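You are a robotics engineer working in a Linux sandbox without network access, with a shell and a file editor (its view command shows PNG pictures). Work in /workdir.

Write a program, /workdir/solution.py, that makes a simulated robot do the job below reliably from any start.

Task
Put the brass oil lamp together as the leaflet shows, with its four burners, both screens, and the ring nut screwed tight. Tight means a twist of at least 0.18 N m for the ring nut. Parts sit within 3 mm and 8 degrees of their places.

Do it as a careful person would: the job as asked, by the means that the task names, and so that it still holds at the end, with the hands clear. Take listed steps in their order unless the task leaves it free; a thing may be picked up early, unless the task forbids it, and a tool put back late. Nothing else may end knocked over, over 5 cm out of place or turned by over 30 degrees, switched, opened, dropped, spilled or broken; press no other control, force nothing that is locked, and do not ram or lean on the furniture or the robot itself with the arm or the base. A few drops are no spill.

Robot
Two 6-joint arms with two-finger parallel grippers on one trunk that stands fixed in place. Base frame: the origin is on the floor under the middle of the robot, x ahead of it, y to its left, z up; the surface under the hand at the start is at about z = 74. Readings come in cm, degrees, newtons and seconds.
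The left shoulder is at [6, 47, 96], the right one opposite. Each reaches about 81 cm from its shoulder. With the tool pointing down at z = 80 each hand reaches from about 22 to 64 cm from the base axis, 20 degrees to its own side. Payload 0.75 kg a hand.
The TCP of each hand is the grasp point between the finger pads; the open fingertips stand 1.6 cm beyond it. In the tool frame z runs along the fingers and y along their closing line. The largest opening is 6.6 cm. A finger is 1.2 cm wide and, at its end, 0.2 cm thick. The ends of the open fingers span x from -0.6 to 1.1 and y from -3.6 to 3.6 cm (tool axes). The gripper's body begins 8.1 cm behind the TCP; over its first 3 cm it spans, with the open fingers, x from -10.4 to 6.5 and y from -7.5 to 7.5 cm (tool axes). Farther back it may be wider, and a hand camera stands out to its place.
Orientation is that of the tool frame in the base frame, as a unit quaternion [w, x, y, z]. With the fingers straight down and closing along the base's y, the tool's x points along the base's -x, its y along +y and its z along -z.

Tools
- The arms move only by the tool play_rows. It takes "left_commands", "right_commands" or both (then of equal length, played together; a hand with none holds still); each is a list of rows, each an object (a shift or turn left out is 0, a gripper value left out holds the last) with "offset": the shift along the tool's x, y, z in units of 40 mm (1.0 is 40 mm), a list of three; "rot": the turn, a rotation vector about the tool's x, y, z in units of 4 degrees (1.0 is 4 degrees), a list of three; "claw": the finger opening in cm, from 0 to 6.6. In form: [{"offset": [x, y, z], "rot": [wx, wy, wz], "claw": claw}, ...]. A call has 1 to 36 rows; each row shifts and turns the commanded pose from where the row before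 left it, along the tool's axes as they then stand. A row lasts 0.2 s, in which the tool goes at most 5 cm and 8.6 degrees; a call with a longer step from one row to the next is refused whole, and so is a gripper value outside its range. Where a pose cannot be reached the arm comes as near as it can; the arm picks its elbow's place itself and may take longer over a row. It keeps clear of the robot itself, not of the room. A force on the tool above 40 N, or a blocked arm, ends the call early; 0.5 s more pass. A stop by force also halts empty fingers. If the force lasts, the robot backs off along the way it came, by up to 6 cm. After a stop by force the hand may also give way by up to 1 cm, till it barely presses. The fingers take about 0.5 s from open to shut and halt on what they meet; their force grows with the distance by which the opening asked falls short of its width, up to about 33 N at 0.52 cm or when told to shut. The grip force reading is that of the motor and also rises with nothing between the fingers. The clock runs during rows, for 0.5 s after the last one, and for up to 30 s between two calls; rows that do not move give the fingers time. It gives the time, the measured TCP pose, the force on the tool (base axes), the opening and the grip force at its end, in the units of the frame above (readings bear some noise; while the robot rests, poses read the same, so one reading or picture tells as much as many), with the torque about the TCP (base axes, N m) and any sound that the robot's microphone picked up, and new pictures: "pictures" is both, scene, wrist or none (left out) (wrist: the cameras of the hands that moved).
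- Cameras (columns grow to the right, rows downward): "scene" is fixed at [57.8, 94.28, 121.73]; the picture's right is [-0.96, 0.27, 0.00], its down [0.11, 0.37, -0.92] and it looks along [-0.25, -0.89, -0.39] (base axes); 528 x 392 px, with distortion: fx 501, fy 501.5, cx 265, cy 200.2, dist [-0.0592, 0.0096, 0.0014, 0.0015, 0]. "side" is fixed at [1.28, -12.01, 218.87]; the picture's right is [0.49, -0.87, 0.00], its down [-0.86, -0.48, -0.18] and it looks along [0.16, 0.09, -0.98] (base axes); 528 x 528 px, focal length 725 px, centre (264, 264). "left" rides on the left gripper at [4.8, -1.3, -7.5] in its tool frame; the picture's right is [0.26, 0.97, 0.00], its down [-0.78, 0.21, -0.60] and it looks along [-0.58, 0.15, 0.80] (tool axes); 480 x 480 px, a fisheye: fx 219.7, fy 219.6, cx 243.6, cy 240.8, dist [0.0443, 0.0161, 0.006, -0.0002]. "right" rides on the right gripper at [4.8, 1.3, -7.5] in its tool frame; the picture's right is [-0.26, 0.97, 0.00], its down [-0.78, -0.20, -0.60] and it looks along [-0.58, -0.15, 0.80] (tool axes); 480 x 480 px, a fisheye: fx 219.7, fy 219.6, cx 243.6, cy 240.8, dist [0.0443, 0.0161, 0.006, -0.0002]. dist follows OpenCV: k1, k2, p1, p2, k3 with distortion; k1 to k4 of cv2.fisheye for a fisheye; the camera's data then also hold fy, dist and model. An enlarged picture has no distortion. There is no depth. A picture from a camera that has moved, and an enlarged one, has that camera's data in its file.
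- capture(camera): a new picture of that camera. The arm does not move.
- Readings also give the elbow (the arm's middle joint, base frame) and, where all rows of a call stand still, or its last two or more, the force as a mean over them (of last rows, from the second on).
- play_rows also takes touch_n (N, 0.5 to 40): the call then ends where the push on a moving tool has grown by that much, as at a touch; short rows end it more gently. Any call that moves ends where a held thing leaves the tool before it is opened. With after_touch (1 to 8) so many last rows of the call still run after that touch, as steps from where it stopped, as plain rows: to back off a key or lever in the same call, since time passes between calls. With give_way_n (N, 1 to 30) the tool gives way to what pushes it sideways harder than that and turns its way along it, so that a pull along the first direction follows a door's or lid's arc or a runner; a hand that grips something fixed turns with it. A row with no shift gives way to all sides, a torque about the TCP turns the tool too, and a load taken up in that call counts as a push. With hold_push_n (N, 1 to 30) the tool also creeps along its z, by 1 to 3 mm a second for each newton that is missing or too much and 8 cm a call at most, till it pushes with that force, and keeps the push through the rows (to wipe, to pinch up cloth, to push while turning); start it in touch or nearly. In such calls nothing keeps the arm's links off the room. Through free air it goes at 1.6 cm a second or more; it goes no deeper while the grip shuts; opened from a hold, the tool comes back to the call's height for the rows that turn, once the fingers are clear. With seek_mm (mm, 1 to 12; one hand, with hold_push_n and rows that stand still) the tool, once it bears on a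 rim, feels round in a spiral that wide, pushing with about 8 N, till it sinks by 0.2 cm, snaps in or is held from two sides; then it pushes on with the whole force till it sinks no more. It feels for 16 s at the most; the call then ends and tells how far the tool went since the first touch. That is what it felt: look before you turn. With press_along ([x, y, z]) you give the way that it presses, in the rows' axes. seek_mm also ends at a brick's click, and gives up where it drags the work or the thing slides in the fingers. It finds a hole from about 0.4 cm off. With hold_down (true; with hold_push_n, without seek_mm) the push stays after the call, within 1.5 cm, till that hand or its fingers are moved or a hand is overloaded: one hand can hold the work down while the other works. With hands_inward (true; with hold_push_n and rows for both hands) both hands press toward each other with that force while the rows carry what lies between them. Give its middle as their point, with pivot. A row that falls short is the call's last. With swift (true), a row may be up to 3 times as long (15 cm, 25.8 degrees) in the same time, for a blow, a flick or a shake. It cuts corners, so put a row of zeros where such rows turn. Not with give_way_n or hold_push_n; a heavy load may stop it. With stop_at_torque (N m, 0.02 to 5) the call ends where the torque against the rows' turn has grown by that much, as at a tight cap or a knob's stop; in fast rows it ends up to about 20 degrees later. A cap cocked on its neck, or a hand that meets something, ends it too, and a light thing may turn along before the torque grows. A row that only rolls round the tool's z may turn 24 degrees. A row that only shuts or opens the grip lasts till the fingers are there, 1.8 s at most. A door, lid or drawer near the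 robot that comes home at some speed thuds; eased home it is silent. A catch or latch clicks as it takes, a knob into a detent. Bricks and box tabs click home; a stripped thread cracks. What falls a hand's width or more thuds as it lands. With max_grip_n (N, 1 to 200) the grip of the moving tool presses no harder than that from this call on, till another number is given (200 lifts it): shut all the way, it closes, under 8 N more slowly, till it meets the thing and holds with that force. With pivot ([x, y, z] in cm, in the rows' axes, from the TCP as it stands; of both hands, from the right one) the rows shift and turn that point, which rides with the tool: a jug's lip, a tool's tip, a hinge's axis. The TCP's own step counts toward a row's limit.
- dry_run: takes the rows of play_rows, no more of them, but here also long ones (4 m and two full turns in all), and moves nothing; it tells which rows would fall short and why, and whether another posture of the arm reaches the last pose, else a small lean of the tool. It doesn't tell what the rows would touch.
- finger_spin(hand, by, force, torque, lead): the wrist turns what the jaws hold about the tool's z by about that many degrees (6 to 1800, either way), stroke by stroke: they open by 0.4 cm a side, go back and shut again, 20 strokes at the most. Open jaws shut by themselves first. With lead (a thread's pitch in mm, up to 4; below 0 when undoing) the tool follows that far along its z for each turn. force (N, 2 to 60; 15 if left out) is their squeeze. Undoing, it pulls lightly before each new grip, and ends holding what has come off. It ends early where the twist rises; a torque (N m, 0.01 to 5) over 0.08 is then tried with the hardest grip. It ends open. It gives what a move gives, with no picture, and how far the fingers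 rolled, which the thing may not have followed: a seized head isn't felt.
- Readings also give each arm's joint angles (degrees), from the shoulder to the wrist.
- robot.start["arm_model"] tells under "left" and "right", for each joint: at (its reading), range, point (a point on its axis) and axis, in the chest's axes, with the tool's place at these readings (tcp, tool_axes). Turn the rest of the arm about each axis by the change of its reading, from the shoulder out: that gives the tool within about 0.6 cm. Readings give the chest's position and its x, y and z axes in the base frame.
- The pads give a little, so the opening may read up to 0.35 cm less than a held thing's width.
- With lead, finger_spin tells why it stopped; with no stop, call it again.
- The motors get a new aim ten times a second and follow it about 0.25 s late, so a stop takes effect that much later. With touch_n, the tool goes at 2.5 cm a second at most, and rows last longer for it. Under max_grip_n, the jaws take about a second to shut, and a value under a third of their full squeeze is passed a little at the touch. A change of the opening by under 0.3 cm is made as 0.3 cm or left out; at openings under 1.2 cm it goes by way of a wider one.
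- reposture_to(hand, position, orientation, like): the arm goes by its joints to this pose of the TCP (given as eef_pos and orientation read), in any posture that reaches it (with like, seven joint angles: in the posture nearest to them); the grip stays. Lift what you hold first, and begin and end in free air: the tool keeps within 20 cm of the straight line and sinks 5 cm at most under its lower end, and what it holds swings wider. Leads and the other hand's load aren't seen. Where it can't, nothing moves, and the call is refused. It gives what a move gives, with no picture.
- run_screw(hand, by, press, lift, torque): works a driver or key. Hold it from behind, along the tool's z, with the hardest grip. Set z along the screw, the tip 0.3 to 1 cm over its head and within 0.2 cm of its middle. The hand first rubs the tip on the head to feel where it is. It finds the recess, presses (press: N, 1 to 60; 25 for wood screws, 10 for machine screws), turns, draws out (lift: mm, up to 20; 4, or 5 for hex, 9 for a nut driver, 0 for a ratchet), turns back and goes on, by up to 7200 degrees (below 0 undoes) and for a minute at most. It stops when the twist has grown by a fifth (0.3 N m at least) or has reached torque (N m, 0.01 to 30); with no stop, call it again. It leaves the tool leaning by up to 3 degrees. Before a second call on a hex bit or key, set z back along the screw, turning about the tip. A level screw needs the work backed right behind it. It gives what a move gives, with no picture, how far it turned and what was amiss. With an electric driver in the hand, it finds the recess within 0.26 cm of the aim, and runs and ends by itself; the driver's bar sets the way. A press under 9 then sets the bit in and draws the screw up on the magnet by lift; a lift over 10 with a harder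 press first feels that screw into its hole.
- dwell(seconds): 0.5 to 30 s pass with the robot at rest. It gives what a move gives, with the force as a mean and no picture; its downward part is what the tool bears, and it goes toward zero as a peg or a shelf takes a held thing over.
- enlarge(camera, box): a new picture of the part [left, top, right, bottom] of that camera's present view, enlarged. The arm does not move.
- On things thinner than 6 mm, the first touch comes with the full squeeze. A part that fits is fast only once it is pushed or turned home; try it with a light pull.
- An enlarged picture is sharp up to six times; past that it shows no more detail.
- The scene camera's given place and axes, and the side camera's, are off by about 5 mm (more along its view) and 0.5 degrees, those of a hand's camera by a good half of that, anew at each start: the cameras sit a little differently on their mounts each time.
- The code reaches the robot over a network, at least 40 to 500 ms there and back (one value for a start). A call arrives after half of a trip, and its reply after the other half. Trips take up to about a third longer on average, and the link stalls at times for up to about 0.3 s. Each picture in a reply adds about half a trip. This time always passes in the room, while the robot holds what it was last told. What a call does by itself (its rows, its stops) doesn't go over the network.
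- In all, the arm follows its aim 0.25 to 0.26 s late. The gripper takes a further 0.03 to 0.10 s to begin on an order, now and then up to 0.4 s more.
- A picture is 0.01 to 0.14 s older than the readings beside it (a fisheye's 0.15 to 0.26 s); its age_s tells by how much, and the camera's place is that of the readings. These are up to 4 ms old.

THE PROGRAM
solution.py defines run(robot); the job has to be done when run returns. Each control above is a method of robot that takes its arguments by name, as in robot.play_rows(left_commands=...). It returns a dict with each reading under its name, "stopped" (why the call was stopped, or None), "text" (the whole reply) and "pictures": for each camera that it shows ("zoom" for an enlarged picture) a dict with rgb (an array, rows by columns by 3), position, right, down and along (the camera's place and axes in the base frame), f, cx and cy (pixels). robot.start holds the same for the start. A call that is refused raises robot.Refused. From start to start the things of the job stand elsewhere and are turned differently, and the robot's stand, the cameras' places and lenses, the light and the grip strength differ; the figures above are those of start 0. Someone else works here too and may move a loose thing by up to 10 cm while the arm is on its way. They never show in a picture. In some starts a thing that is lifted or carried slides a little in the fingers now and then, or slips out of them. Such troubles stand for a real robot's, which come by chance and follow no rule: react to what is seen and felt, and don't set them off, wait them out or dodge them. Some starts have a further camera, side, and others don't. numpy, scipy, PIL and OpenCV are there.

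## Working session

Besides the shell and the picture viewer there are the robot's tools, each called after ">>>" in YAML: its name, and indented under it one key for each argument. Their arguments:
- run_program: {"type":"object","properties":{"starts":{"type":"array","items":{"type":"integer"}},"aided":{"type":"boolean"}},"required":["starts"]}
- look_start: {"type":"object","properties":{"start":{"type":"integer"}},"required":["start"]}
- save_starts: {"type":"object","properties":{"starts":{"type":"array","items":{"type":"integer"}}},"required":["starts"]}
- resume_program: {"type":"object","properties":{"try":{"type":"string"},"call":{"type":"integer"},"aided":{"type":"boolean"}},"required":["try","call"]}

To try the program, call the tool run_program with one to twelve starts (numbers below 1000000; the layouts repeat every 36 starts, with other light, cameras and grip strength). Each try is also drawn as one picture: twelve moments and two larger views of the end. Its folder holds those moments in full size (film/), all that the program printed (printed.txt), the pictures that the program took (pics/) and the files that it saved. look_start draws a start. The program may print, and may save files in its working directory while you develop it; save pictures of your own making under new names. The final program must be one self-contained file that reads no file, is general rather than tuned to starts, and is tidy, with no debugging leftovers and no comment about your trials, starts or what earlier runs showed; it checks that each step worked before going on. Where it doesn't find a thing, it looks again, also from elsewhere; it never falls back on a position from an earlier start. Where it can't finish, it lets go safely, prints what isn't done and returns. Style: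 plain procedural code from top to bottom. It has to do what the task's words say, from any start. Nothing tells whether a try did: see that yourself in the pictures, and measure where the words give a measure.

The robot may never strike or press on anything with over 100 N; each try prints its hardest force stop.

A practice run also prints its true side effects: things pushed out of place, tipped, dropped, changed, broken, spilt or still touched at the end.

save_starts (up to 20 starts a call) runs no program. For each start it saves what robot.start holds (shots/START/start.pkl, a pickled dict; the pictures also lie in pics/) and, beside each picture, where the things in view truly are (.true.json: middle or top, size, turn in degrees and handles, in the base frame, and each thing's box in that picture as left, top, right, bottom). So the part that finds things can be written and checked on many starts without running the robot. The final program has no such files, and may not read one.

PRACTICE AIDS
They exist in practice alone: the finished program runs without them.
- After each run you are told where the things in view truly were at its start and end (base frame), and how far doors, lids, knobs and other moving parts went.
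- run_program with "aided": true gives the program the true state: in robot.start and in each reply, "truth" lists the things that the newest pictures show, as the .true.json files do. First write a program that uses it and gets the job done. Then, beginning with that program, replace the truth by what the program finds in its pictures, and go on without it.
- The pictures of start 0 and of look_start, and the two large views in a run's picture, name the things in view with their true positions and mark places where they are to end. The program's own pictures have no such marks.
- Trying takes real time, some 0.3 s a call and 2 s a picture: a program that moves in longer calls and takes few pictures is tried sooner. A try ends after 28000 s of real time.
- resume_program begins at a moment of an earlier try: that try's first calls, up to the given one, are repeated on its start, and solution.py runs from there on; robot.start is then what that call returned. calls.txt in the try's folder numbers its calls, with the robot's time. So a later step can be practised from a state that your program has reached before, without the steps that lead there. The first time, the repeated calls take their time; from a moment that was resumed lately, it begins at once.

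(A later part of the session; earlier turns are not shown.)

```bash
cd /workdir/src; cat a_geometry.py b_filter.py
```

```text
"""Puts the brass oil lamp together with two arms and their hand cameras.

Lengths are in cm and angles in radians unless degrees are named. Poses are 4 x 4 matrices.
One Kalman filter holds the arms' joint offsets, the camera mounts and the pose of every part;
it is fed by fitting the parts' outlines to the edges in enlarged pictures.
"""
import cv2
import numpy as np
from scipy.spatial.transform import Rotation

TABLE = 74.0
HANDS = ("left", "right")
OTHER = {"left": "right", "right": "left"}
OPEN = 6.6


class Trouble(Exception):
    """A step did not work out."""


# ---------------------------------------------------------------- poses

def rot_x(a):
    return np.array([[1, 0, 0], [0, np.cos(a), -np.sin(a)], [0, np.sin(a), np.cos(a)]])


def rot_y(a):
    return np.array([[np.cos(a), 0, np.sin(a)], [0, 1, 0], [-np.sin(a), 0, np.cos(a)]])


def rot_z(a):
    return np.array([[np.cos(a), -np.sin(a), 0], [np.sin(a), np.cos(a), 0], [0, 0, 1]])


def rotation(vector):
    return cv2.Rodrigues(np.array(vector, float))[0]


def rotation_vector(matrix):
    return Rotation.from_matrix(matrix).as_rotvec()


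def frame(position=(0, 0, 0), axes=np.eye(3)):
    pose = np.eye(4)
    pose[:3, :3], pose[:3, 3] = axes, position
    return pose


def inverse(pose):
    return frame(-pose[:3, :3].T @ pose[:3, 3], pose[:3, :3].T)


def apply(pose, points):
    return np.asarray(points) @ pose[:3, :3].T + pose[:3, 3]


def nudged(pose, twist):
    """The pose shifted by twist[:3] and turned about its own origin by twist[3:]."""
    return frame(pose[:3, 3] + twist[:3], rotation(twist[3:]) @ pose[:3, :3])


def difference(to, start):
    return np.r_[to[:3, 3] - start[:3, 3], rotation_vector(to[:3, :3] @ start[:3, :3].T)]


def raised(pose, height):
    return frame(pose[:3, 3] + (0, 0, height), pose[:3, :3])


def turned(degrees):
    return frame(axes=rot_z(np.radians(degrees)))


def pointing(azimuth, tilt):
    """Tool axes that lean by tilt degrees from straight down toward the azimuth, the jaws level."""
    return rot_z(np.radians(azimuth)) @ rot_y(np.pi - np.radians(tilt))


def heading(vector):
    return np.degrees(np.arctan2(vector[1], vector[0]))


def angle_between(a, b):
    return np.degrees(np.arccos(np.clip(unit(a) @ unit(b), -1, 1)))


def unit(vectors):
    return vectors / (np.linalg.norm(vectors, axis=-1, keepdims=True) + 1e-12)


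def length(vector):
    return float(np.linalg.norm(vector))


# ---------------------------------------------------------------- arms

SHOULDER = {"left": np.array([6.0, 47, 96]), "right": np.array([6.0, -47, 96])}
UPPER_ARM, FOREARM, WRIST_TO_TCP, ELBOW_BEND = 30.59, 30.0, 19.97, np.radians(11.31)
LOWEST = np.radians([-150, -100, 20, -150, 12, -171])
HIGHEST = np.radians([150, 69.3, 170, 150, 123, 171])


def arm_frames(hand, q):
    """The frames of the six joints, and last that of the tool."""
    waist = rot_z(q[0])
    elbow = SHOULDER[hand] + waist @ rot_y(q[1] + ELBOW_BEND)[:, 2] * UPPER_ARM
    forearm = waist @ rot_y(q[1] + q[2])
    wrist = elbow + forearm[:, 2] * FOREARM
    rolled = forearm @ rot_z(q[3])
    tool = rolled @ rot_y(q[4]) @ rot_z(q[5])
    points = np.array([SHOULDER[hand], SHOULDER[hand], elbow, elbow, wrist, wrist])
    axes = np.array([waist[:, 2], waist[:, 1], waist[:, 1], forearm[:, 2], rolled[:, 1], tool[:, 2]])
    return points, axes, frame(wrist + tool[:, 2] * WRIST_TO_TCP, tool)


def forward(hand, q):
    return arm_frames(hand, q)[2]


def solve_joints(hand, tool):
    """Joint angles for a tool pose, or None if the wrist is too far away."""
    wrist = tool[:3, 3] - tool[:3, 2] * WRIST_TO_TCP - SHOULDER[hand]
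    reach = length(wrist)
    if not 5 < reach < UPPER_ARM + FOREARM:
        return None
    waist = np.arctan2(wrist[1], wrist[0])
    at_shoulder = np.arccos((UPPER_ARM ** 2 + reach ** 2 - FOREARM ** 2) / (2 * UPPER_ARM * reach))
    at_elbow = np.arccos((UPPER_ARM ** 2 + FOREARM ** 2 - reach ** 2) / (2 * UPPER_ARM * FOREARM))
    shoulder = np.arctan2(np.hypot(wrist[0], wrist[1]), wrist[2]) - at_shoulder - ELBOW_BEND
    elbow = np.pi - at_elbow + ELBOW_BEND
    rest = (rot_z(waist) @ rot_y(shoulder + elbow)).T @ tool[:3, :3]
    return np.array([waist, shoulder, elbow, np.arctan2(rest[1, 2], rest[0, 2]),
                     np.arccos(np.clip(rest[2, 2], -1, 1)), np.arctan2(rest[2, 1], -rest[2, 0])])


# ---------------------------------------------------------------- shapes

def lathe(profile, sides=32, at=(0, 0, 0)):
    angles = np.arange(sides) * 2 * np.pi / sides
    return np.array([np.c_[r * np.cos(angles), r * np.sin(angles), np.full(sides, z)] for r, z in profile]) + at


def bored(profile, sides=32):
    """A turned part with the hole for the lamp's rod."""
    return lathe([(0.44, 1), (0.44, 0), *profile, (0.44, profile[-1][1]), (0.44, 1)], sides)


def prism(sections):
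    """Rectangles (x0, x1, y0, y1) stacked at heights z."""
    return np.array([[(x1, y1, z), (x0, y1, z), (x0, y0, z), (x1, y0, z)] for x0, x1, y0, y1, z in sections], float)


def block(x0, x1, y0, y1, z0, z1):
    x, y = (x0 + x1) / 2, (y0 + y1) / 2
    return prism([(x, x, y, y, z0), (x0, x1, y0, y1, z0), (x0, x1, y0, y1, z1), (x, x, y, y, z1)])


def beam(sections):
    """A bar along x with sections (x, half width, bottom, top)."""
    return np.array([[(x, w, low), (x, w, high), (x, -w, high), (x, -w, low)] for x, w, low, high in sections], float)


def copies(solids, count):
    return [solid @ rot_z(2 * np.pi * k / count).T for k in range(count) for solid in solids]


def mesh(*solids):
    """Quads, edges and surface points of solids that are given as stacked rings."""
    vertices, faces, edges, beside = [], [], [], []
    for rings in solids:
        count, n = rings.shape[:2]
        first_vertex, first_face = len(vertices), len(faces)
        closed = np.allclose(rings[0], rings[-1])
        vertices += list(rings.reshape(-1, 3))
        for i in range(count - 1):
            for j in range(n):
                a, b, face = first_vertex + i * n + j, first_vertex + i * n + (j + 1) % n, first_face + i * n + j
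                faces.append((a, b, b + n, a + n))
                edges.append((a, a + n))
                beside.append((face, first_face + i * n + (j - 1) % n))
                if i or closed:
                    edges.append((a, b))
                    beside.append((face, first_face + (i - 1) % (count - 1) * n + j))
    vertices, faces, edges, beside = map(np.array, (vertices, faces, edges, beside))
    quads = vertices[faces]
    areas = np.cross(quads[:, 2] - quads[:, 0], quads[:, 3] - quads[:, 1]) / 2
    normals, sizes = unit(areas), np.cumsum(np.linalg.norm(areas, axis=1))
    chosen = quads[np.searchsorted(sizes, np.linspace(0, sizes[-1], 402)[1:-1])]
    s, t = (np.arange(400)[:, None] * k % 1 for k in (0.755, 0.570))
    cloud = (chosen[:, 0] * (1 - s) + chosen[:, 1] * s) * (1 - t) + (chosen[:, 3] * (1 - s) + chosen[:, 2] * s) * t
    middle = (vertices.max(0) + vertices.min(0)) / 2
    return {"vertices": vertices, "faces": faces, "edges": edges, "beside": beside, "normals": normals,
            "centres": quads.mean(1), "sharp": (normals[beside[:, 0]] * normals[beside[:, 1]]).sum(1) < 0.7,
            "cloud": cloud, "middle": middle, "radius": np.linalg.norm(vertices - middle, axis=1).max()}


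ROD_TOP, SOCKET_RADIUS, SLOT_RADIUS = 21.1, 6.2, 7.5
SCREEN_HALF = [(0.8, 1.65), (2.0, 2.2), (2.8, 4.0), (2.7, 6.0), (1.4, 6.95)]
SCREEN_RIM = np.array(SCREEN_HALF + [(0, 7.3)] + [(-y, z) for y, z in SCREEN_HALF[::-1]])
SHAPES = {
    "foot": mesh(lathe([(0, 0), (6.2, 0), (6.2, 0.55), (1.6, 1.75), (1.6, 2.55), (0.39, 2.55)], 48),
                 lathe([(0.39, 2.55), (0.39, 8), (0.39, 14), (0.39, 20.65), (0.19, ROD_TOP), (0, ROD_TOP)], 16)),
    "stem": mesh(bored([(1.5, 0), (1.5, 0.39), (1.05, 0.75), (1.58, 1.29), (1.79, 1.84), (1.65, 2.6),
                        (0.83, 3.84), (1.39, 4.2), (1.39, 4.5)])),
    "dish": mesh(bored([(5.95, 0), (7.59, 0.9), (7.59, 1.1), (5.9, 0.3), (1.4, 0.3), (1.4, 0.4), (1.2, 0.6),
                        (1.2, 2.2), (1.4, 2.4)], 48)),
    "font": mesh(bored([(1.6, 0), (2.79, 0.66), (3.3, 2.05), (2.88, 2.92), (2.2, 3.3), (2.2, 4.2)]),
                 *copies([lathe([(0, 1.78), (0.95, 1.78), (0.95, 3.1), (0.5, 3.1), (0.5, 2), (0, 2)], 20,
                                (SOCKET_RADIUS, 0, 0)),
                          beam([(2.4, 0.95, 0.77, 2.68), (5.45, 0.7, 1.61, 2.81)])], 4)),
    "lid": mesh(bored([(2.4, 0), (2.4, 0.8), (2.2, 1.14), (1.56, 1.56), (0.8, 1.75), (0.5, 1.8)])),
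    "bracket": mesh(bored([(1.2, 0), (1.2, 1.5)]),
                    *copies([prism([(-a, a, -b, b, z) for a, b, z in [(0, 0, 0), (0.58, 1.18, 0), (0.58, 1.18, 1.41),
                                    (0.26, 0.86, 1.41), (0.26, 0.86, 0.3), (0, 0, 0.3)]]) + (SLOT_RADIUS, 0, 0),
                             beam([(1.1, 0.45, 0.05, 0.98), (6.92, 0.45, 0.05, 0.98)])], 2)),
    "spacer": mesh(bored([(1.1, 0), (1.1, 0.29), (0.9, 0.58), (1.39, 0.9), (1.39, 1.8), (0.9, 2.12),
                          (1.1, 2.41), (1.1, 2.7)])),
    "nut": mesh(lathe([(0, 1), (0.38, 1), (0.38, 0.2), (0.59, 0), (1.2, 0), (1.2, 1.5), (0.58, 2.08), (0, 2.08)], 12),
                lathe([(1.77 + 0.345 * np.cos(a), 0.345 * np.sin(a)) for a in np.linspace(0, 2 * np.pi, 13)], 28)
                @ rot_x(np.pi / 2).T + (0, 0, 3.9)),
    "burner": mesh(lathe([(0, 0), (0.29, 0), (0.46, 0.2), (0.46, 1.1), (0.8, 1.1), (0.8, 2.2), (0.45, 2.5),
                          (0.26, 2.5), (0.26, 3.08), (0.18, 3.2), (0, 3.2)], 24)),
    "screen": mesh(np.array([np.c_[np.full(11, x), (SCREEN_RIM - (0, 4.5)) * k + (0, 4.5)]
                             for x, k in [(-0.15, 0), (-0.15, 1), (0.15, 1), (0.15, 0)]]),
                   block(-0.19, 0.19, -0.8, 0.8, 0, 2.2),
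                   lathe([(0, -0.2), (0.8, -0.2), (0.8, 0.2), (0, 0.2)], 16) @ rot_y(np.pi / 2).T + (0, 0, 4.6)),
    "holder": mesh(block(-5.75, 5.75, -9.25, 9.25, 0, 1.7)),
    "leaflet": mesh(prism([(x, x + 0.3, -21, 21, z) for x, z in [(0, 0), (6, 8.8), (12, 17.6), (18, 26.5)]])),
}
ROUND = ("foot", "stem", "dish", "lid", "spacer", "burner")
SYMMETRY = {"font": 90, "bracket": 180, "nut": 180, "screen": 180}   # degrees after which the others look the same
COLOURS = {"lid": "copper", "screen": "screen", "holder": "wood", "leaflet": "paper", "fingers": "dark"}
SECOND_COLOURS = {"burner": "wick", "lid": "wood"}   # colours that a part also has, or seems to have at a grazing angle

# A finger as sections (x0, x1, inner face, outer face, z) in the tool frame, and the rest of the hand as boxes.
FINGER = [(-2.4, 2.2, 0.8, 2.9, -8.1), (-2.7, 3.1, 0.75, 2.9, -6.1), (-2.5, 3.0, 0.68, 2.9, -5.3),
          (-2.13, 2.0, 0.56, 2.67, -4.0), (-0.11, 0.89, -0.01, 0.17, 1.6), (0.39, 0.39, 0.08, 0.08, 1.6)]
HAND_BOXES = [(-2.2, 2.2, -7.5, 7.5, -11, -8.1), (2, 6.5, -2.5, 2.5, -10, -7.3), (-10.2, -2, -2.4, 2.4, -11, -9.3),
              (-11.5, -2, -2.4, 2.4, -15, -11), (-3.8, 3.3, -3.3, 3.3, -23, -8.5)]


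def fingers(width, sections):
    one = prism([(x0, x1, width / 2 + y0, width / 2 + y1, z) for x0, x1, y0, y1, z in sections])
    return [one, (one * (1, -1, 1))[:, ::-1]]


def kind(name):
    return name.split()[0]


# ---------------------------------------------------------------- what is known, and how well

NODES = {}   # name -> parent, pose in the parent's frame, and the six places it has in COVARIANCE
ARMS = {}    # hand -> readings, joint offsets and the pose last commanded
COVARIANCE = np.zeros((6 * 30, 6 * 30))


def spread(x, y, z, about_x, about_y, about_z):
    return np.r_[x, y, z, np.radians([about_x, about_y, about_z])]


STRAY = spread(0.12, 0.12, 0.12, 0.2, 0.2, 0.2)    # what joint offsets leave unexplained of a tool's pose
SLIDE = spread(0.03, 0.005, 0.03, 0.1, 0.7, 0.1)   # how a part may shift between the pads from one look to the next


def pose_of(name):
    if name is None:
        return np.eye(4)
    node = NODES[name]
    if kind(name) == "joints":
        arm = ARMS[name.split()[1]]
        return forward(name.split()[1], arm["joints"] + arm["offsets"])
    return pose_of(node["parent"]) @ node["pose"]


def put(name, parent, pose, deviation):
    """Believe a thing to be at a pose in the room, tied to a parent, with deviations in the parent's axes."""
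    used = {node["index"].start for other, node in NODES.items() if other != name}
    first = next(i for i in range(0, len(COVARIANCE), 6) if i not in used)
    index = slice(first, first + 6)
    NODES[name] = {"parent": parent, "pose": inverse(pose_of(parent)) @ pose, "index": index}
    COVARIANCE[index, :] = COVARIANCE[:, index] = 0
    loosen(name, deviation)


def loosen(name, deviation):
    index = NODES[name]["index"]
    COVARIANCE[index, index] += np.diag(np.square(deviation))


def sensitivity(name, point):
    """How the filter's unknowns shift and turn a point that rides with the node."""
    matrix = np.zeros((6, len(COVARIANCE)))
    while name is not None:
        node = NODES[name]
        if kind(name) == "joints":
            arm = ARMS[name.split()[1]]
            points, axes, _ = arm_frames(name.split()[1], arm["joints"] + arm["offsets"])
            matrix[:, node["index"]] = np.c_[np.cross(axes, point - points), axes].T
        else:
            axes = pose_of(node["parent"])[:3, :3]
            lever = np.cross(axes.T, point - pose_of(name)[:3, 3]).T
            matrix[:, node["index"]] = np.block([[axes, lever], [np.zeros((3, 3)), axes]])
        name = node["parent"]
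    return matrix


def believe(fit):
    """Take a fit into the filter."""
    cross = COVARIANCE @ fit["sensitivity"].T
    gain = np.linalg.inv(np.eye(6) + fit["information"] @ fit["sensitivity"] @ cross)
    change = cross @ gain @ fit["pull"]
    COVARIANCE[:] -= cross @ gain @ fit["information"] @ cross.T
    COVARIANCE[:] = (COVARIANCE + COVARIANCE.T) / 2
    for name, node in NODES.items():
        if kind(name) == "joints":
            ARMS[name.split()[1]]["offsets"] += change[node["index"]]
        else:
            node["pose"] = nudged(node["pose"], change[node["index"]])


def read_tool(reply, hand):
    w, x, y, z = reply[hand + "_orientation"]
    return frame(reply[hand + "_eef_pos"], Rotation.from_quat([x, y, z, w]).as_matrix())


def note(reply):
    """Take over the readings. The farther an arm has moved, the less its last stray still holds."""
    for hand, arm in ARMS.items():
        joints = solve_joints(hand, read_tool(reply, hand))
        moved = np.abs(joints - arm["joints"]) @ (1, 1, 1, 0.4, 0.4, 0.2)
        kept = np.exp(-moved / 1.5 - min(10 * moved, 0.04))
        node = NODES[hand]
        node["pose"] = nudged(np.eye(4), kept * difference(node["pose"], np.eye(4)))
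        COVARIANCE[node["index"], :] *= kept
        COVARIANCE[:, node["index"]] *= kept
        loosen(hand, STRAY * np.sqrt(1 - kept ** 2))
        arm.update(joints=joints, width=reply[hand + "_gripper_width"], angles=list(reply[hand + "_joint angles"]))
    return reply


def camera_pose(picture):
    left, _, right = np.linalg.svd(np.c_[picture["right"], picture["down"], picture["along"]])
    return frame(picture["position"], left @ right)


def begin(robot):
    NODES.clear()
    ARMS.clear()
    for hand in HANDS:
        tool, picture = read_tool(robot.start, hand), robot.start["pictures"][hand]
        ARMS[hand] = {"joints": solve_joints(hand, tool), "offsets": np.zeros(6), "command": tool, "lens": picture,
                      "sense": np.zeros(6), "lag": np.zeros((2, 6)), "adrift": True}
        put("joints " + hand, None, np.eye(4), np.radians([1.2, 1.2, 1.2, 2.5, 2.5, 3]))
        put(hand, "joints " + hand, tool, STRAY)
        put("camera " + hand, hand, camera_pose(picture), spread(0.3, 0.3, 0.3, 0.3, 0.3, 0.3))
    note(robot.start)


def things():
    return [name for name in NODES if kind(name) in SHAPES]


def held(hand):
    return next((name for name in things() if NODES[name]["parent"] == hand), None)


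def on_lamp(name):
    return name in NODES and NODES[name]["parent"] in ("foot", "font", "bracket")


def cloud_of(name, pose=None):
    return apply(pose_of(name) if pose is None else pose, SHAPES[kind(name)]["cloud"])
```

```bash
cd /workdir/src; cat c_vision.py
```

```text
# ---------------------------------------------------------------- pictures

def fisheye_radius(picture, angle):
    return angle * np.polyval([*picture["dist"][::-1], 1], angle ** 2)


def pixels(picture, points):
    """Where points given in the camera's frame show in the picture."""
    x, y, z = np.atleast_2d(points).T
    if picture.get("model") == "fisheye":
        radius = np.hypot(x, y) + 1e-12
        scale = fisheye_radius(picture, np.arctan2(radius, z)) / radius
    else:
        scale = 1 / np.maximum(z, 1e-2)
    return np.c_[picture["cx"] - 0.5 + picture["f"] * x * scale,
                 picture["cy"] - 0.5 + picture.get("fy", picture["f"]) * y * scale]


def rays(picture, places):
    """The directions, in the camera's frame, that places in the picture look along."""
    flat = (np.atleast_2d(places) + 0.5 - (picture["cx"], picture["cy"])) / picture["f"]
    if picture.get("model") != "fisheye":
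        return unit(np.c_[flat, np.ones(len(flat))])
    angles = np.linspace(0, 1.5, 300)
    angle = np.interp(np.linalg.norm(flat, axis=1), fisheye_radius(picture, angles), angles)
    return np.c_[unit(flat) * np.sin(angle)[:, None], np.cos(angle)]


def inside(picture, places, border=3):
    return ((places > border) & (places < np.array(picture["rgb"].shape[1::-1]) - 1 - border)).all(1)


def step(value, softness):
    return 0.5 + 0.5 * np.tanh(value / softness / 2)


def prepared(picture, hand):
    """The picture with a soft mask for each material."""
    smooth = cv2.GaussianBlur(picture["rgb"].astype(np.float32), (0, 0), 0.8)
    red, green, blue = np.moveaxis(smooth, 2, 0)
    yellow, ruddy = np.log(((red + green) / 2 + 4) / (blue + 4)), np.log((red + 4) / (green + 4))
    brass = step(yellow - 1.7 * ruddy - 0.36, 0.04) * step(ruddy + 0.04, 0.02) * step(yellow - 0.45, 0.04)
    shine = step(red - 238, 5) * step(green - 205, 8)
    leaf = step(-ruddy - 0.08, 0.02) * step(yellow - 0.05, 0.03)
    return {**picture, "hand": hand, "smooth": smooth, "brass": np.maximum(brass, shine), "green": leaf,
            "screen": np.maximum(leaf, brass), "wick": step(0.24 - yellow, 0.03) * step(green - 70, 6),
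            "copper": step(ruddy - 0.47, 0.03) * (1 - brass), "wood": step(ruddy - 0.29, 0.02) * (1 - brass),
            "paper": step(blue - 105, 8) * step(yellow - 0.02, 0.02) * step(0.3 - yellow, 0.02),
            "dark": step(0.62 - yellow - green / 180, 0.04) * step(72 - green, 6) * (1 - leaf),
            "table": step(yellow - 0.24, 0.03) * step(ruddy - 0.05, 0.02) * step(0.3 - ruddy, 0.02) * (1 - brass)}


def wide_picture(robot, hand):
    return prepared(robot.capture(camera=hand)["pictures"][hand], hand)


def close_picture(robot, hand, points, margin):
    """An enlarged picture of points in the room and the margin round them, or None if they are out of view."""
    lens, seen = ARMS[hand]["lens"], apply(inverse(pose_of("camera " + hand)), np.atleast_2d(points))
    seen = seen[unit(seen)[:, 2] > 0.55]
    if not len(seen):
        return None
    places = pixels(lens, seen)
    low, high = places.min(0), places.max(0)
    half = int(np.clip((high - low).max() / 2 + margin * lens["f"] / length(seen.mean(0)), 40, 170))
    u, v = np.clip((low + high) / 2, half, np.array(lens["rgb"].shape[1::-1]) - half).astype(int).tolist()
    reply = robot.enlarge(camera=hand, box=[u - half, v - half, u + half, v + half])
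    return prepared(reply["pictures"]["zoom"], hand)


# ---------------------------------------------------------------- fitting shapes to pictures

def facing(shape, eye):
    return ((eye - shape["centres"]) * shape["normals"]).sum(1) > 0


def covered(shape, pose, points, gap=0.12):
    """Which points, in the camera's frame, lie more than a gap behind the shape at that pose."""
    result = np.zeros(len(points), bool)
    directions, middle = unit(points), apply(pose, shape["middle"])
    near = np.nonzero(np.linalg.norm(np.cross(directions, middle), axis=1) < shape["radius"])[0]
    if not len(near):
        return result
    front = facing(shape, inverse(pose)[:3, 3])
    quads, normals = apply(pose, shape["vertices"])[shape["faces"][front]], shape["normals"][front] @ pose[:3, :3].T
    sides = np.cross(np.roll(quads, -1, 1), quads).reshape(-1, 3).astype(np.float32)
    face, ray = np.nonzero((sides @ directions[near].T.astype(np.float32) >= -1e-6).reshape(-1, 4, len(near)).all(1))
    ray = near[ray]
    depth = (normals[face] * quads[face, 0]).sum(1) / np.minimum((normals[face] * directions[ray]).sum(1), -1e-9)
    result[ray[(depth > 0) & (depth < np.linalg.norm(points[ray], axis=1) - gap)]] = True
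    return result


def in_view(picture, without=()):
    """Shape, pose in the camera's frame and colour of all that may hide something from a picture's camera."""
    view, hand = inverse(pose_of("camera " + picture["hand"])), picture["hand"]
    bodies = [(SHAPES[kind(name)], view @ pose_of(name), COLOURS.get(kind(name), "brass"))
              for name in things() if name not in without and name != "leaflet"]
    other = fingers(ARMS[OTHER[hand]]["width"], FINGER) + [block(*box) for box in HAND_BOXES]
    return bodies + [(mesh(*fingers(ARMS[hand]["width"], FINGER)), view @ pose_of(hand), "dark"),
                     (mesh(*other), view @ pose_of(OTHER[hand]), "dark")]


def outline(picture, shape, pose, colour, bodies):
    """Points on the shape's visible edges, the way each edge faces, and whether it stands out from the rest."""
    front = facing(shape, inverse(pose)[:3, 3])[shape["beside"]]
    rim = front[:, 0] != front[:, 1]
    chosen = np.nonzero(rim | (front[:, 0] & shape["sharp"]))[0]
    ends = apply(pose, shape["vertices"])[shape["edges"][chosen]]
    spans = np.linalg.norm(np.cross(unit(ends[:, 0]), unit(ends[:, 1])), axis=1) * picture["f"]
    marks = np.r_[0, np.cumsum(spans)]
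    along = np.arange(1, marks[-1], 3.0)
    edge = np.searchsorted(marks, along) - 1
    points = ends[edge, 0] + (ends[edge, 1] - ends[edge, 0]) * ((along - marks[edge]) / spans[edge])[:, None]
    kept = np.nonzero(inside(picture, pixels(picture, points)))[0]
    kept = kept[::1 + len(kept) // 500]
    edge, points = edge[kept], points[kept]
    outward = unit(np.cross(points, ends[edge, 1] - ends[edge, 0]))
    faces = shape["normals"][shape["beside"][chosen[edge]]].sum(1) @ pose[:3, :3].T
    outward *= np.sign((outward * faces).sum(1))[:, None]
    aside = outward * np.linalg.norm(points, axis=1, keepdims=True) * 4 / picture["f"]
    hidden = covered(shape, pose, points)
    alone = rim[chosen[edge]] & ~covered(shape, pose, points + aside, -99)
    for body, place, material in bodies:
        hidden |= covered(body, place, np.r_[points + aside, points - aside], 0.05).reshape(2, -1).any(0)
        if material == colour:
            alone &= ~covered(body, place, points + aside, -99)
    normals = unit(pixels(picture, points + aside / 100) - pixels(picture, points))
    return apply(inverse(pose), points[~hidden]), normals[~hidden], alone[~hidden]


def sample(picture, layer, places):
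    return cv2.remap(picture[layer], places.astype(np.float32), None, cv2.INTER_LINEAR, borderMode=cv2.BORDER_REPLICATE)


def contrast(change):
    red, green, blue = np.moveaxis(change, -1, 0)
    return np.sqrt((red + green + blue) ** 2 / 9 + 3 * ((red + green) / 2 - blue) ** 2 + 3 * (red - green) ** 2)


def suiting(alone, within, beyond):
    """How well a part's colour on the two sides of an edge suits an edge of that part."""
    return np.where(alone, (0.15 + 0.85 * within) * (1 - 0.7 * beyond), 0.5 * (0.15 + 0.85 * np.maximum(within, beyond)))


def nearest_edges(picture, places, normals, alone, colour, blur):
    """How far along each normal the picture's edge lies, and how much that can be trusted."""
    reach = int(3 * blur + 3)
    steps = np.arange(-reach - 3, reach + 4)
    colours, mask = (sample(picture, layer, places[:, None] + normals[:, None] * steps[:, None])
                     for layer in ("smooth", colour))
    slope = contrast(colours[:, 4:-2] - colours[:, 2:-4])
    before, here, after = slope[:, :-2], slope[:, 1:-1], slope[:, 2:]
    offsets = steps[4:-4] + np.clip(0.5 * (before - after) / np.minimum(before - 2 * here + after, -1e-6), -0.5, 0.5)
    weights = (suiting(alone[:, None], mask[:, 1:-7], mask[:, 7:-1]) * (here >= before) * (here > after)
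               * here ** 2 / (here ** 2 + 144) * np.exp(-0.5 * (offsets / blur) ** 2))
    total = weights.sum(1)
    return (weights * offsets).sum(1) / (total + 1e-9), total / (total + 0.15)


def shift_by_edges(picture, places, normals, alone, colour, doubt):
    """The shift in pixels, within a doubt given as a covariance, that lays an outline best on the picture's edges."""
    shifts = np.mgrid[-75:76:3, -75:76:3].reshape(2, -1).T
    misfits = ((shifts @ np.linalg.inv(doubt + 4 * np.eye(2))) * shifts).sum(1)
    shifts, misfits = shifts[misfits < 22], misfits[misfits < 22]
    places, normals, alone = (values[::1 + len(places) // 120] for values in (places, normals, alone))
    spots = places + shifts[:, None]
    slope = contrast(sample(picture, "smooth", spots + 2 * normals) - sample(picture, "smooth", spots - 2 * normals))
    scores = suiting(alone, sample(picture, colour, spots - 3.5 * normals), sample(picture, colour, spots + 3.5 * normals))
    rarity = 1 / (((normals @ normals.T) ** 8).mean(1) + 0.15)   # a few edges across the others tell much
    scores = np.average(scores * slope ** 2 / (slope ** 2 + 400), axis=1, weights=rarity)
    return shifts[np.argmax(np.log(scores + 0.02) - 0.04 * misfits)]


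def silhouette(picture, shape, pose, shrink=1):
    canvas = np.zeros(np.array(picture["rgb"].shape[:2]) // shrink, np.uint8)
    vertices = apply(pose, shape["vertices"])
    faces = shape["faces"][facing(shape, inverse(pose)[:3, 3])]
    places = np.clip((pixels(picture, vertices) + 0.5) / shrink - 0.5, -2000, 2000)
    for quad in np.round(places * 8).astype(np.int32)[faces[(vertices[faces, 2] > 0.3).all(1)]]:
        cv2.fillConvexPoly(canvas, quad, 1, shift=3)
    return canvas


def evidence(picture, colour, bodies, depth):
    """A small map: 1 for the colour, -1 for other colours, 0 where something known explains or hides it."""
    size = tuple(np.array(picture["rgb"].shape[1::-1]) // 3)
    result = cv2.resize(2 * picture[colour] - 1, size, interpolation=cv2.INTER_AREA)
    for shape, pose, material in bodies:
        if material == colour or material != "wood" and length(apply(pose, shape["middle"])) < depth + 5:
            result[silhouette(picture, shape, pose, 3) > 0] = 0
    return result


def shift_by_colour(picture, signs, shape, pose, reach):
    """The shift in pixels, up to reach, that lays the shape best on a map of evidence, and how well it lies."""
    body = silhouette(picture, shape, pose, 3).astype(np.float32)
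    ring = cv2.dilate(body, np.ones((5, 5), np.uint8)) - body
    if body.sum() < 4 or ring.sum() < 4:
        return np.zeros(2), 0.0
    reach = int(reach / 3) + 1
    scores = cv2.matchTemplate(np.pad(signs, reach), body / body.sum() - ring / ring.sum(), cv2.TM_CCORR) / 2
    v, u = np.unravel_index(scores.argmax(), scores.shape)
    return 3.0 * (np.array([u, v]) - reach), float(scores.max())


def relation(name, hand):
    """How the filter's unknowns shift and turn a thing as a hand's camera sees it."""
    origin, axes = pose_of(name)[:3, 3], pose_of("camera " + hand)[:3, :3]
    return np.kron(np.eye(2), axes.T) @ (sensitivity(name, origin) - sensitivity("camera " + hand, origin))


def model_error(points, origin):
    """The covariance of what a fit gets wrong however sharp the picture: shapes and edges are not exact."""
    centre = points.mean(0)
    error = np.diag(np.square([0.012 + 0.0006 * length(centre)] * 3 + [0.002 + 0.012 / length(points.std(0))] * 3))
    error[:3, :3] += 0.004 ** 2 * np.outer(centre, centre)
    lever = np.eye(6)
    lever[:3, 3:] = np.cross(np.eye(3), origin - centre).T
    return lever @ error @ lever.T


def flow(picture, points, origin):
    """How the places of points in the picture move as their thing shifts, and turns about its origin."""
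    places = pixels(picture, points)
    shifts = np.stack([pixels(picture, points + e) - places for e in np.eye(3) * 1e-3], 2) * 1e3
    return np.concatenate([shifts, np.cross((points - origin)[:, None], shifts)], 2)


def rough_doubt(slopes, prior):
    return np.sqrt(np.percentile(((slopes @ prior) * slopes).sum(1), 85))


def fit(picture, name):
    """Fit a part's or the own fingers' outline to a picture, from what the filter believes. None if too little shows."""
    if name in HANDS:
        shape, colour, bodies = mesh(*fingers(ARMS[name]["width"], FINGER)), "dark", []
    else:
        shape, colour, bodies = SHAPES[kind(name)], COLOURS.get(kind(name), "brass"), in_view(picture, [name, *LOST])
    if kind(name) in SECOND_COLOURS:
        picture = {**picture, colour: np.maximum(picture[colour], picture[SECOND_COLOURS[kind(name)]])}
    start, matrix = inverse(pose_of("camera " + picture["hand"])) @ pose_of(name), relation(name, picture["hand"])
    prior, twist, blur = matrix @ COVARIANCE @ matrix.T, np.zeros(6), None
    laden = name == "foot" and on_lamp("stem")   # then the bare rod tells where it stands, but hardly how high
    height = laden * np.outer(np.r_[start[:3, 2], 0, 0, 0], np.r_[start[:3, 2], 0, 0, 0])
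    for round_ in range(14):
        pose = nudged(start, twist)
        if round_ in (0, 1, 4, 8, 12):
            local, normals, alone = outline(picture, shape, pose, colour, bodies)
            if name in HANDS:
                local, normals, alone = (values[alone & (local[:, 2] > -2.5)] for values in (local, normals, alone))
            if len(local) < 15:
                return None
        points = apply(pose, local)
        places, motion = pixels(picture, points), flow(picture, points, pose[:3, 3])
        if kind(name) in ROUND:
            motion[..., 3:] -= (motion[..., 3:] @ start[:3, 2])[..., None] * start[:3, 2]
        slopes = (motion * normals[..., None]).sum(1)
        error = model_error(points, pose[:3, 3]) + 0.3 ** 2 * height
        if blur is None:
            doubt, parent, common = rough_doubt(slopes, prior), NODES[name]["parent"], motion.mean(0)
            if doubt > (25 if parent in HANDS else 5 if parent is None and not laden else np.inf):
                signs = evidence(picture, colour, bodies, length(points.mean(0)))
                shift = shift_by_colour(picture, signs, shape, pose, min(3.5 * doubt, 180))[0]
            else:
                shift = shift_by_edges(picture, places, normals, alone, colour, common @ (prior + error) @ common.T)
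                doubt = rough_doubt(slopes - normals @ common, prior)
            offsets, trust, blur = normals @ shift, np.ones(len(places)), np.clip(doubt, 3.5, 10)
        else:
            offsets, trust = nearest_edges(picture, places, normals, alone, colour, blur)
            blur = max(1.5, blur * 0.82)
        noise = (0.7 * blur / 1.5) ** 2 + (0.012 * picture["f"] / points[:, 2]) ** 2
        weights = trust / noise * min(0.2, 25 / len(places))
        swell = 0.3 + 0.015 * picture["f"] / points[:, 2]   # the whole outline may lie that much farther out
        weighed = slopes * weights[:, None]
        weighed -= np.outer(weights * swell, swell @ weighed) / (1 + weights @ swell ** 2)
        information, pull = weighed.T @ slopes, weighed.T @ (offsets + slopes @ twist)
        push = np.linalg.solve(np.eye(6) + information @ (prior + error), pull)
        twist = (prior + error) @ push
    damping = np.linalg.inv(np.eye(6) + information @ (error + 2 ** 2 * height))
    return {"sensitivity": matrix, "information": damping @ information, "pull": damping @ pull, "places": places,
            "edges": float(np.average(trust, weights=0.3 + alone)), "surprise": float(np.sqrt(max(push @ twist, 0))),
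            "filled": float(sample(picture, colour, (places - 3 * normals)[None]).mean())}


def sound(result, surprise=4.5):
    return (result is not None and result["surprise"] < surprise and result["filled"] > 0.55
            and result["edges"] > min(0.52, 0.38 + 0.07 * result["surprise"]))


def unsettle(name, eye, scale):
    """Doubt a scale more all that lies between a hand's camera and a thing."""
    loosen(eye, scale * STRAY)
    while name is not None and name not in HANDS:
        parent = NODES[name]["parent"]
        turn = 1.5 * (kind(name) in SYMMETRY)
        loosen(name, scale * (4 * SLIDE if parent in HANDS else spread(0.15, 0.15, 0, 0, 0, turn) if parent is None
                              else spread(0.02, 0.02, 0.08, 1, 1, turn)))
        name = parent
    if name in HANDS and name != eye:
        loosen(name, scale * STRAY)


def observe(picture, name, surprise=4.5, leeway=()):
    """Refine a thing's pose from a picture; a clear fit may take more doubt, by the scales of the leeway.

    True if the thing is there, False if it plainly isn't, None if the picture doesn't tell.
    """
    first = result = None if picture is None else fit(picture, name)
    if not sound(result, surprise):
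        if result is None or len(result["places"]) < 40:
            return None
        before = COVARIANCE.copy()
        for scale in leeway:
            unsettle(name, picture["hand"], scale)
            result = fit(picture, name)
            if sound(result, 3.5) and result["edges"] > 0.58 and result["filled"] > 0.7 and len(result["places"]) >= 40:
                break
        else:
            COVARIANCE[:] = before
            return False if first["filled"] < 0.5 or first["edges"] < 0.3 else None
    believe(result)
    return True


def largest_doubt(matrix):
    return float(np.sqrt(np.linalg.eigvalsh(matrix @ COVARIANCE @ matrix.T)[-1]))


def look(robot, hand, name, surprise=4.5, leeway=()):
    margin = 0.6 + 2.5 * largest_doubt(relation(name, hand)[:3]) + 0.25 * max(leeway, default=0)
    return observe(close_picture(robot, hand, cloud_of(name), margin), name, surprise, leeway)


def showing(hand, name):
    """The share of a thing that a hand's camera has in clear view."""
    picture = {"hand": hand}
    points = apply(inverse(pose_of("camera " + hand)) @ pose_of(name), SHAPES[kind(name)]["cloud"][::8])
    clear = unit(points)[:, 2] > 0.6
    for shape, pose, _ in in_view(picture, [name, *LOST]):
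        clear &= ~covered(shape, pose, points)
    return clear.mean()
```

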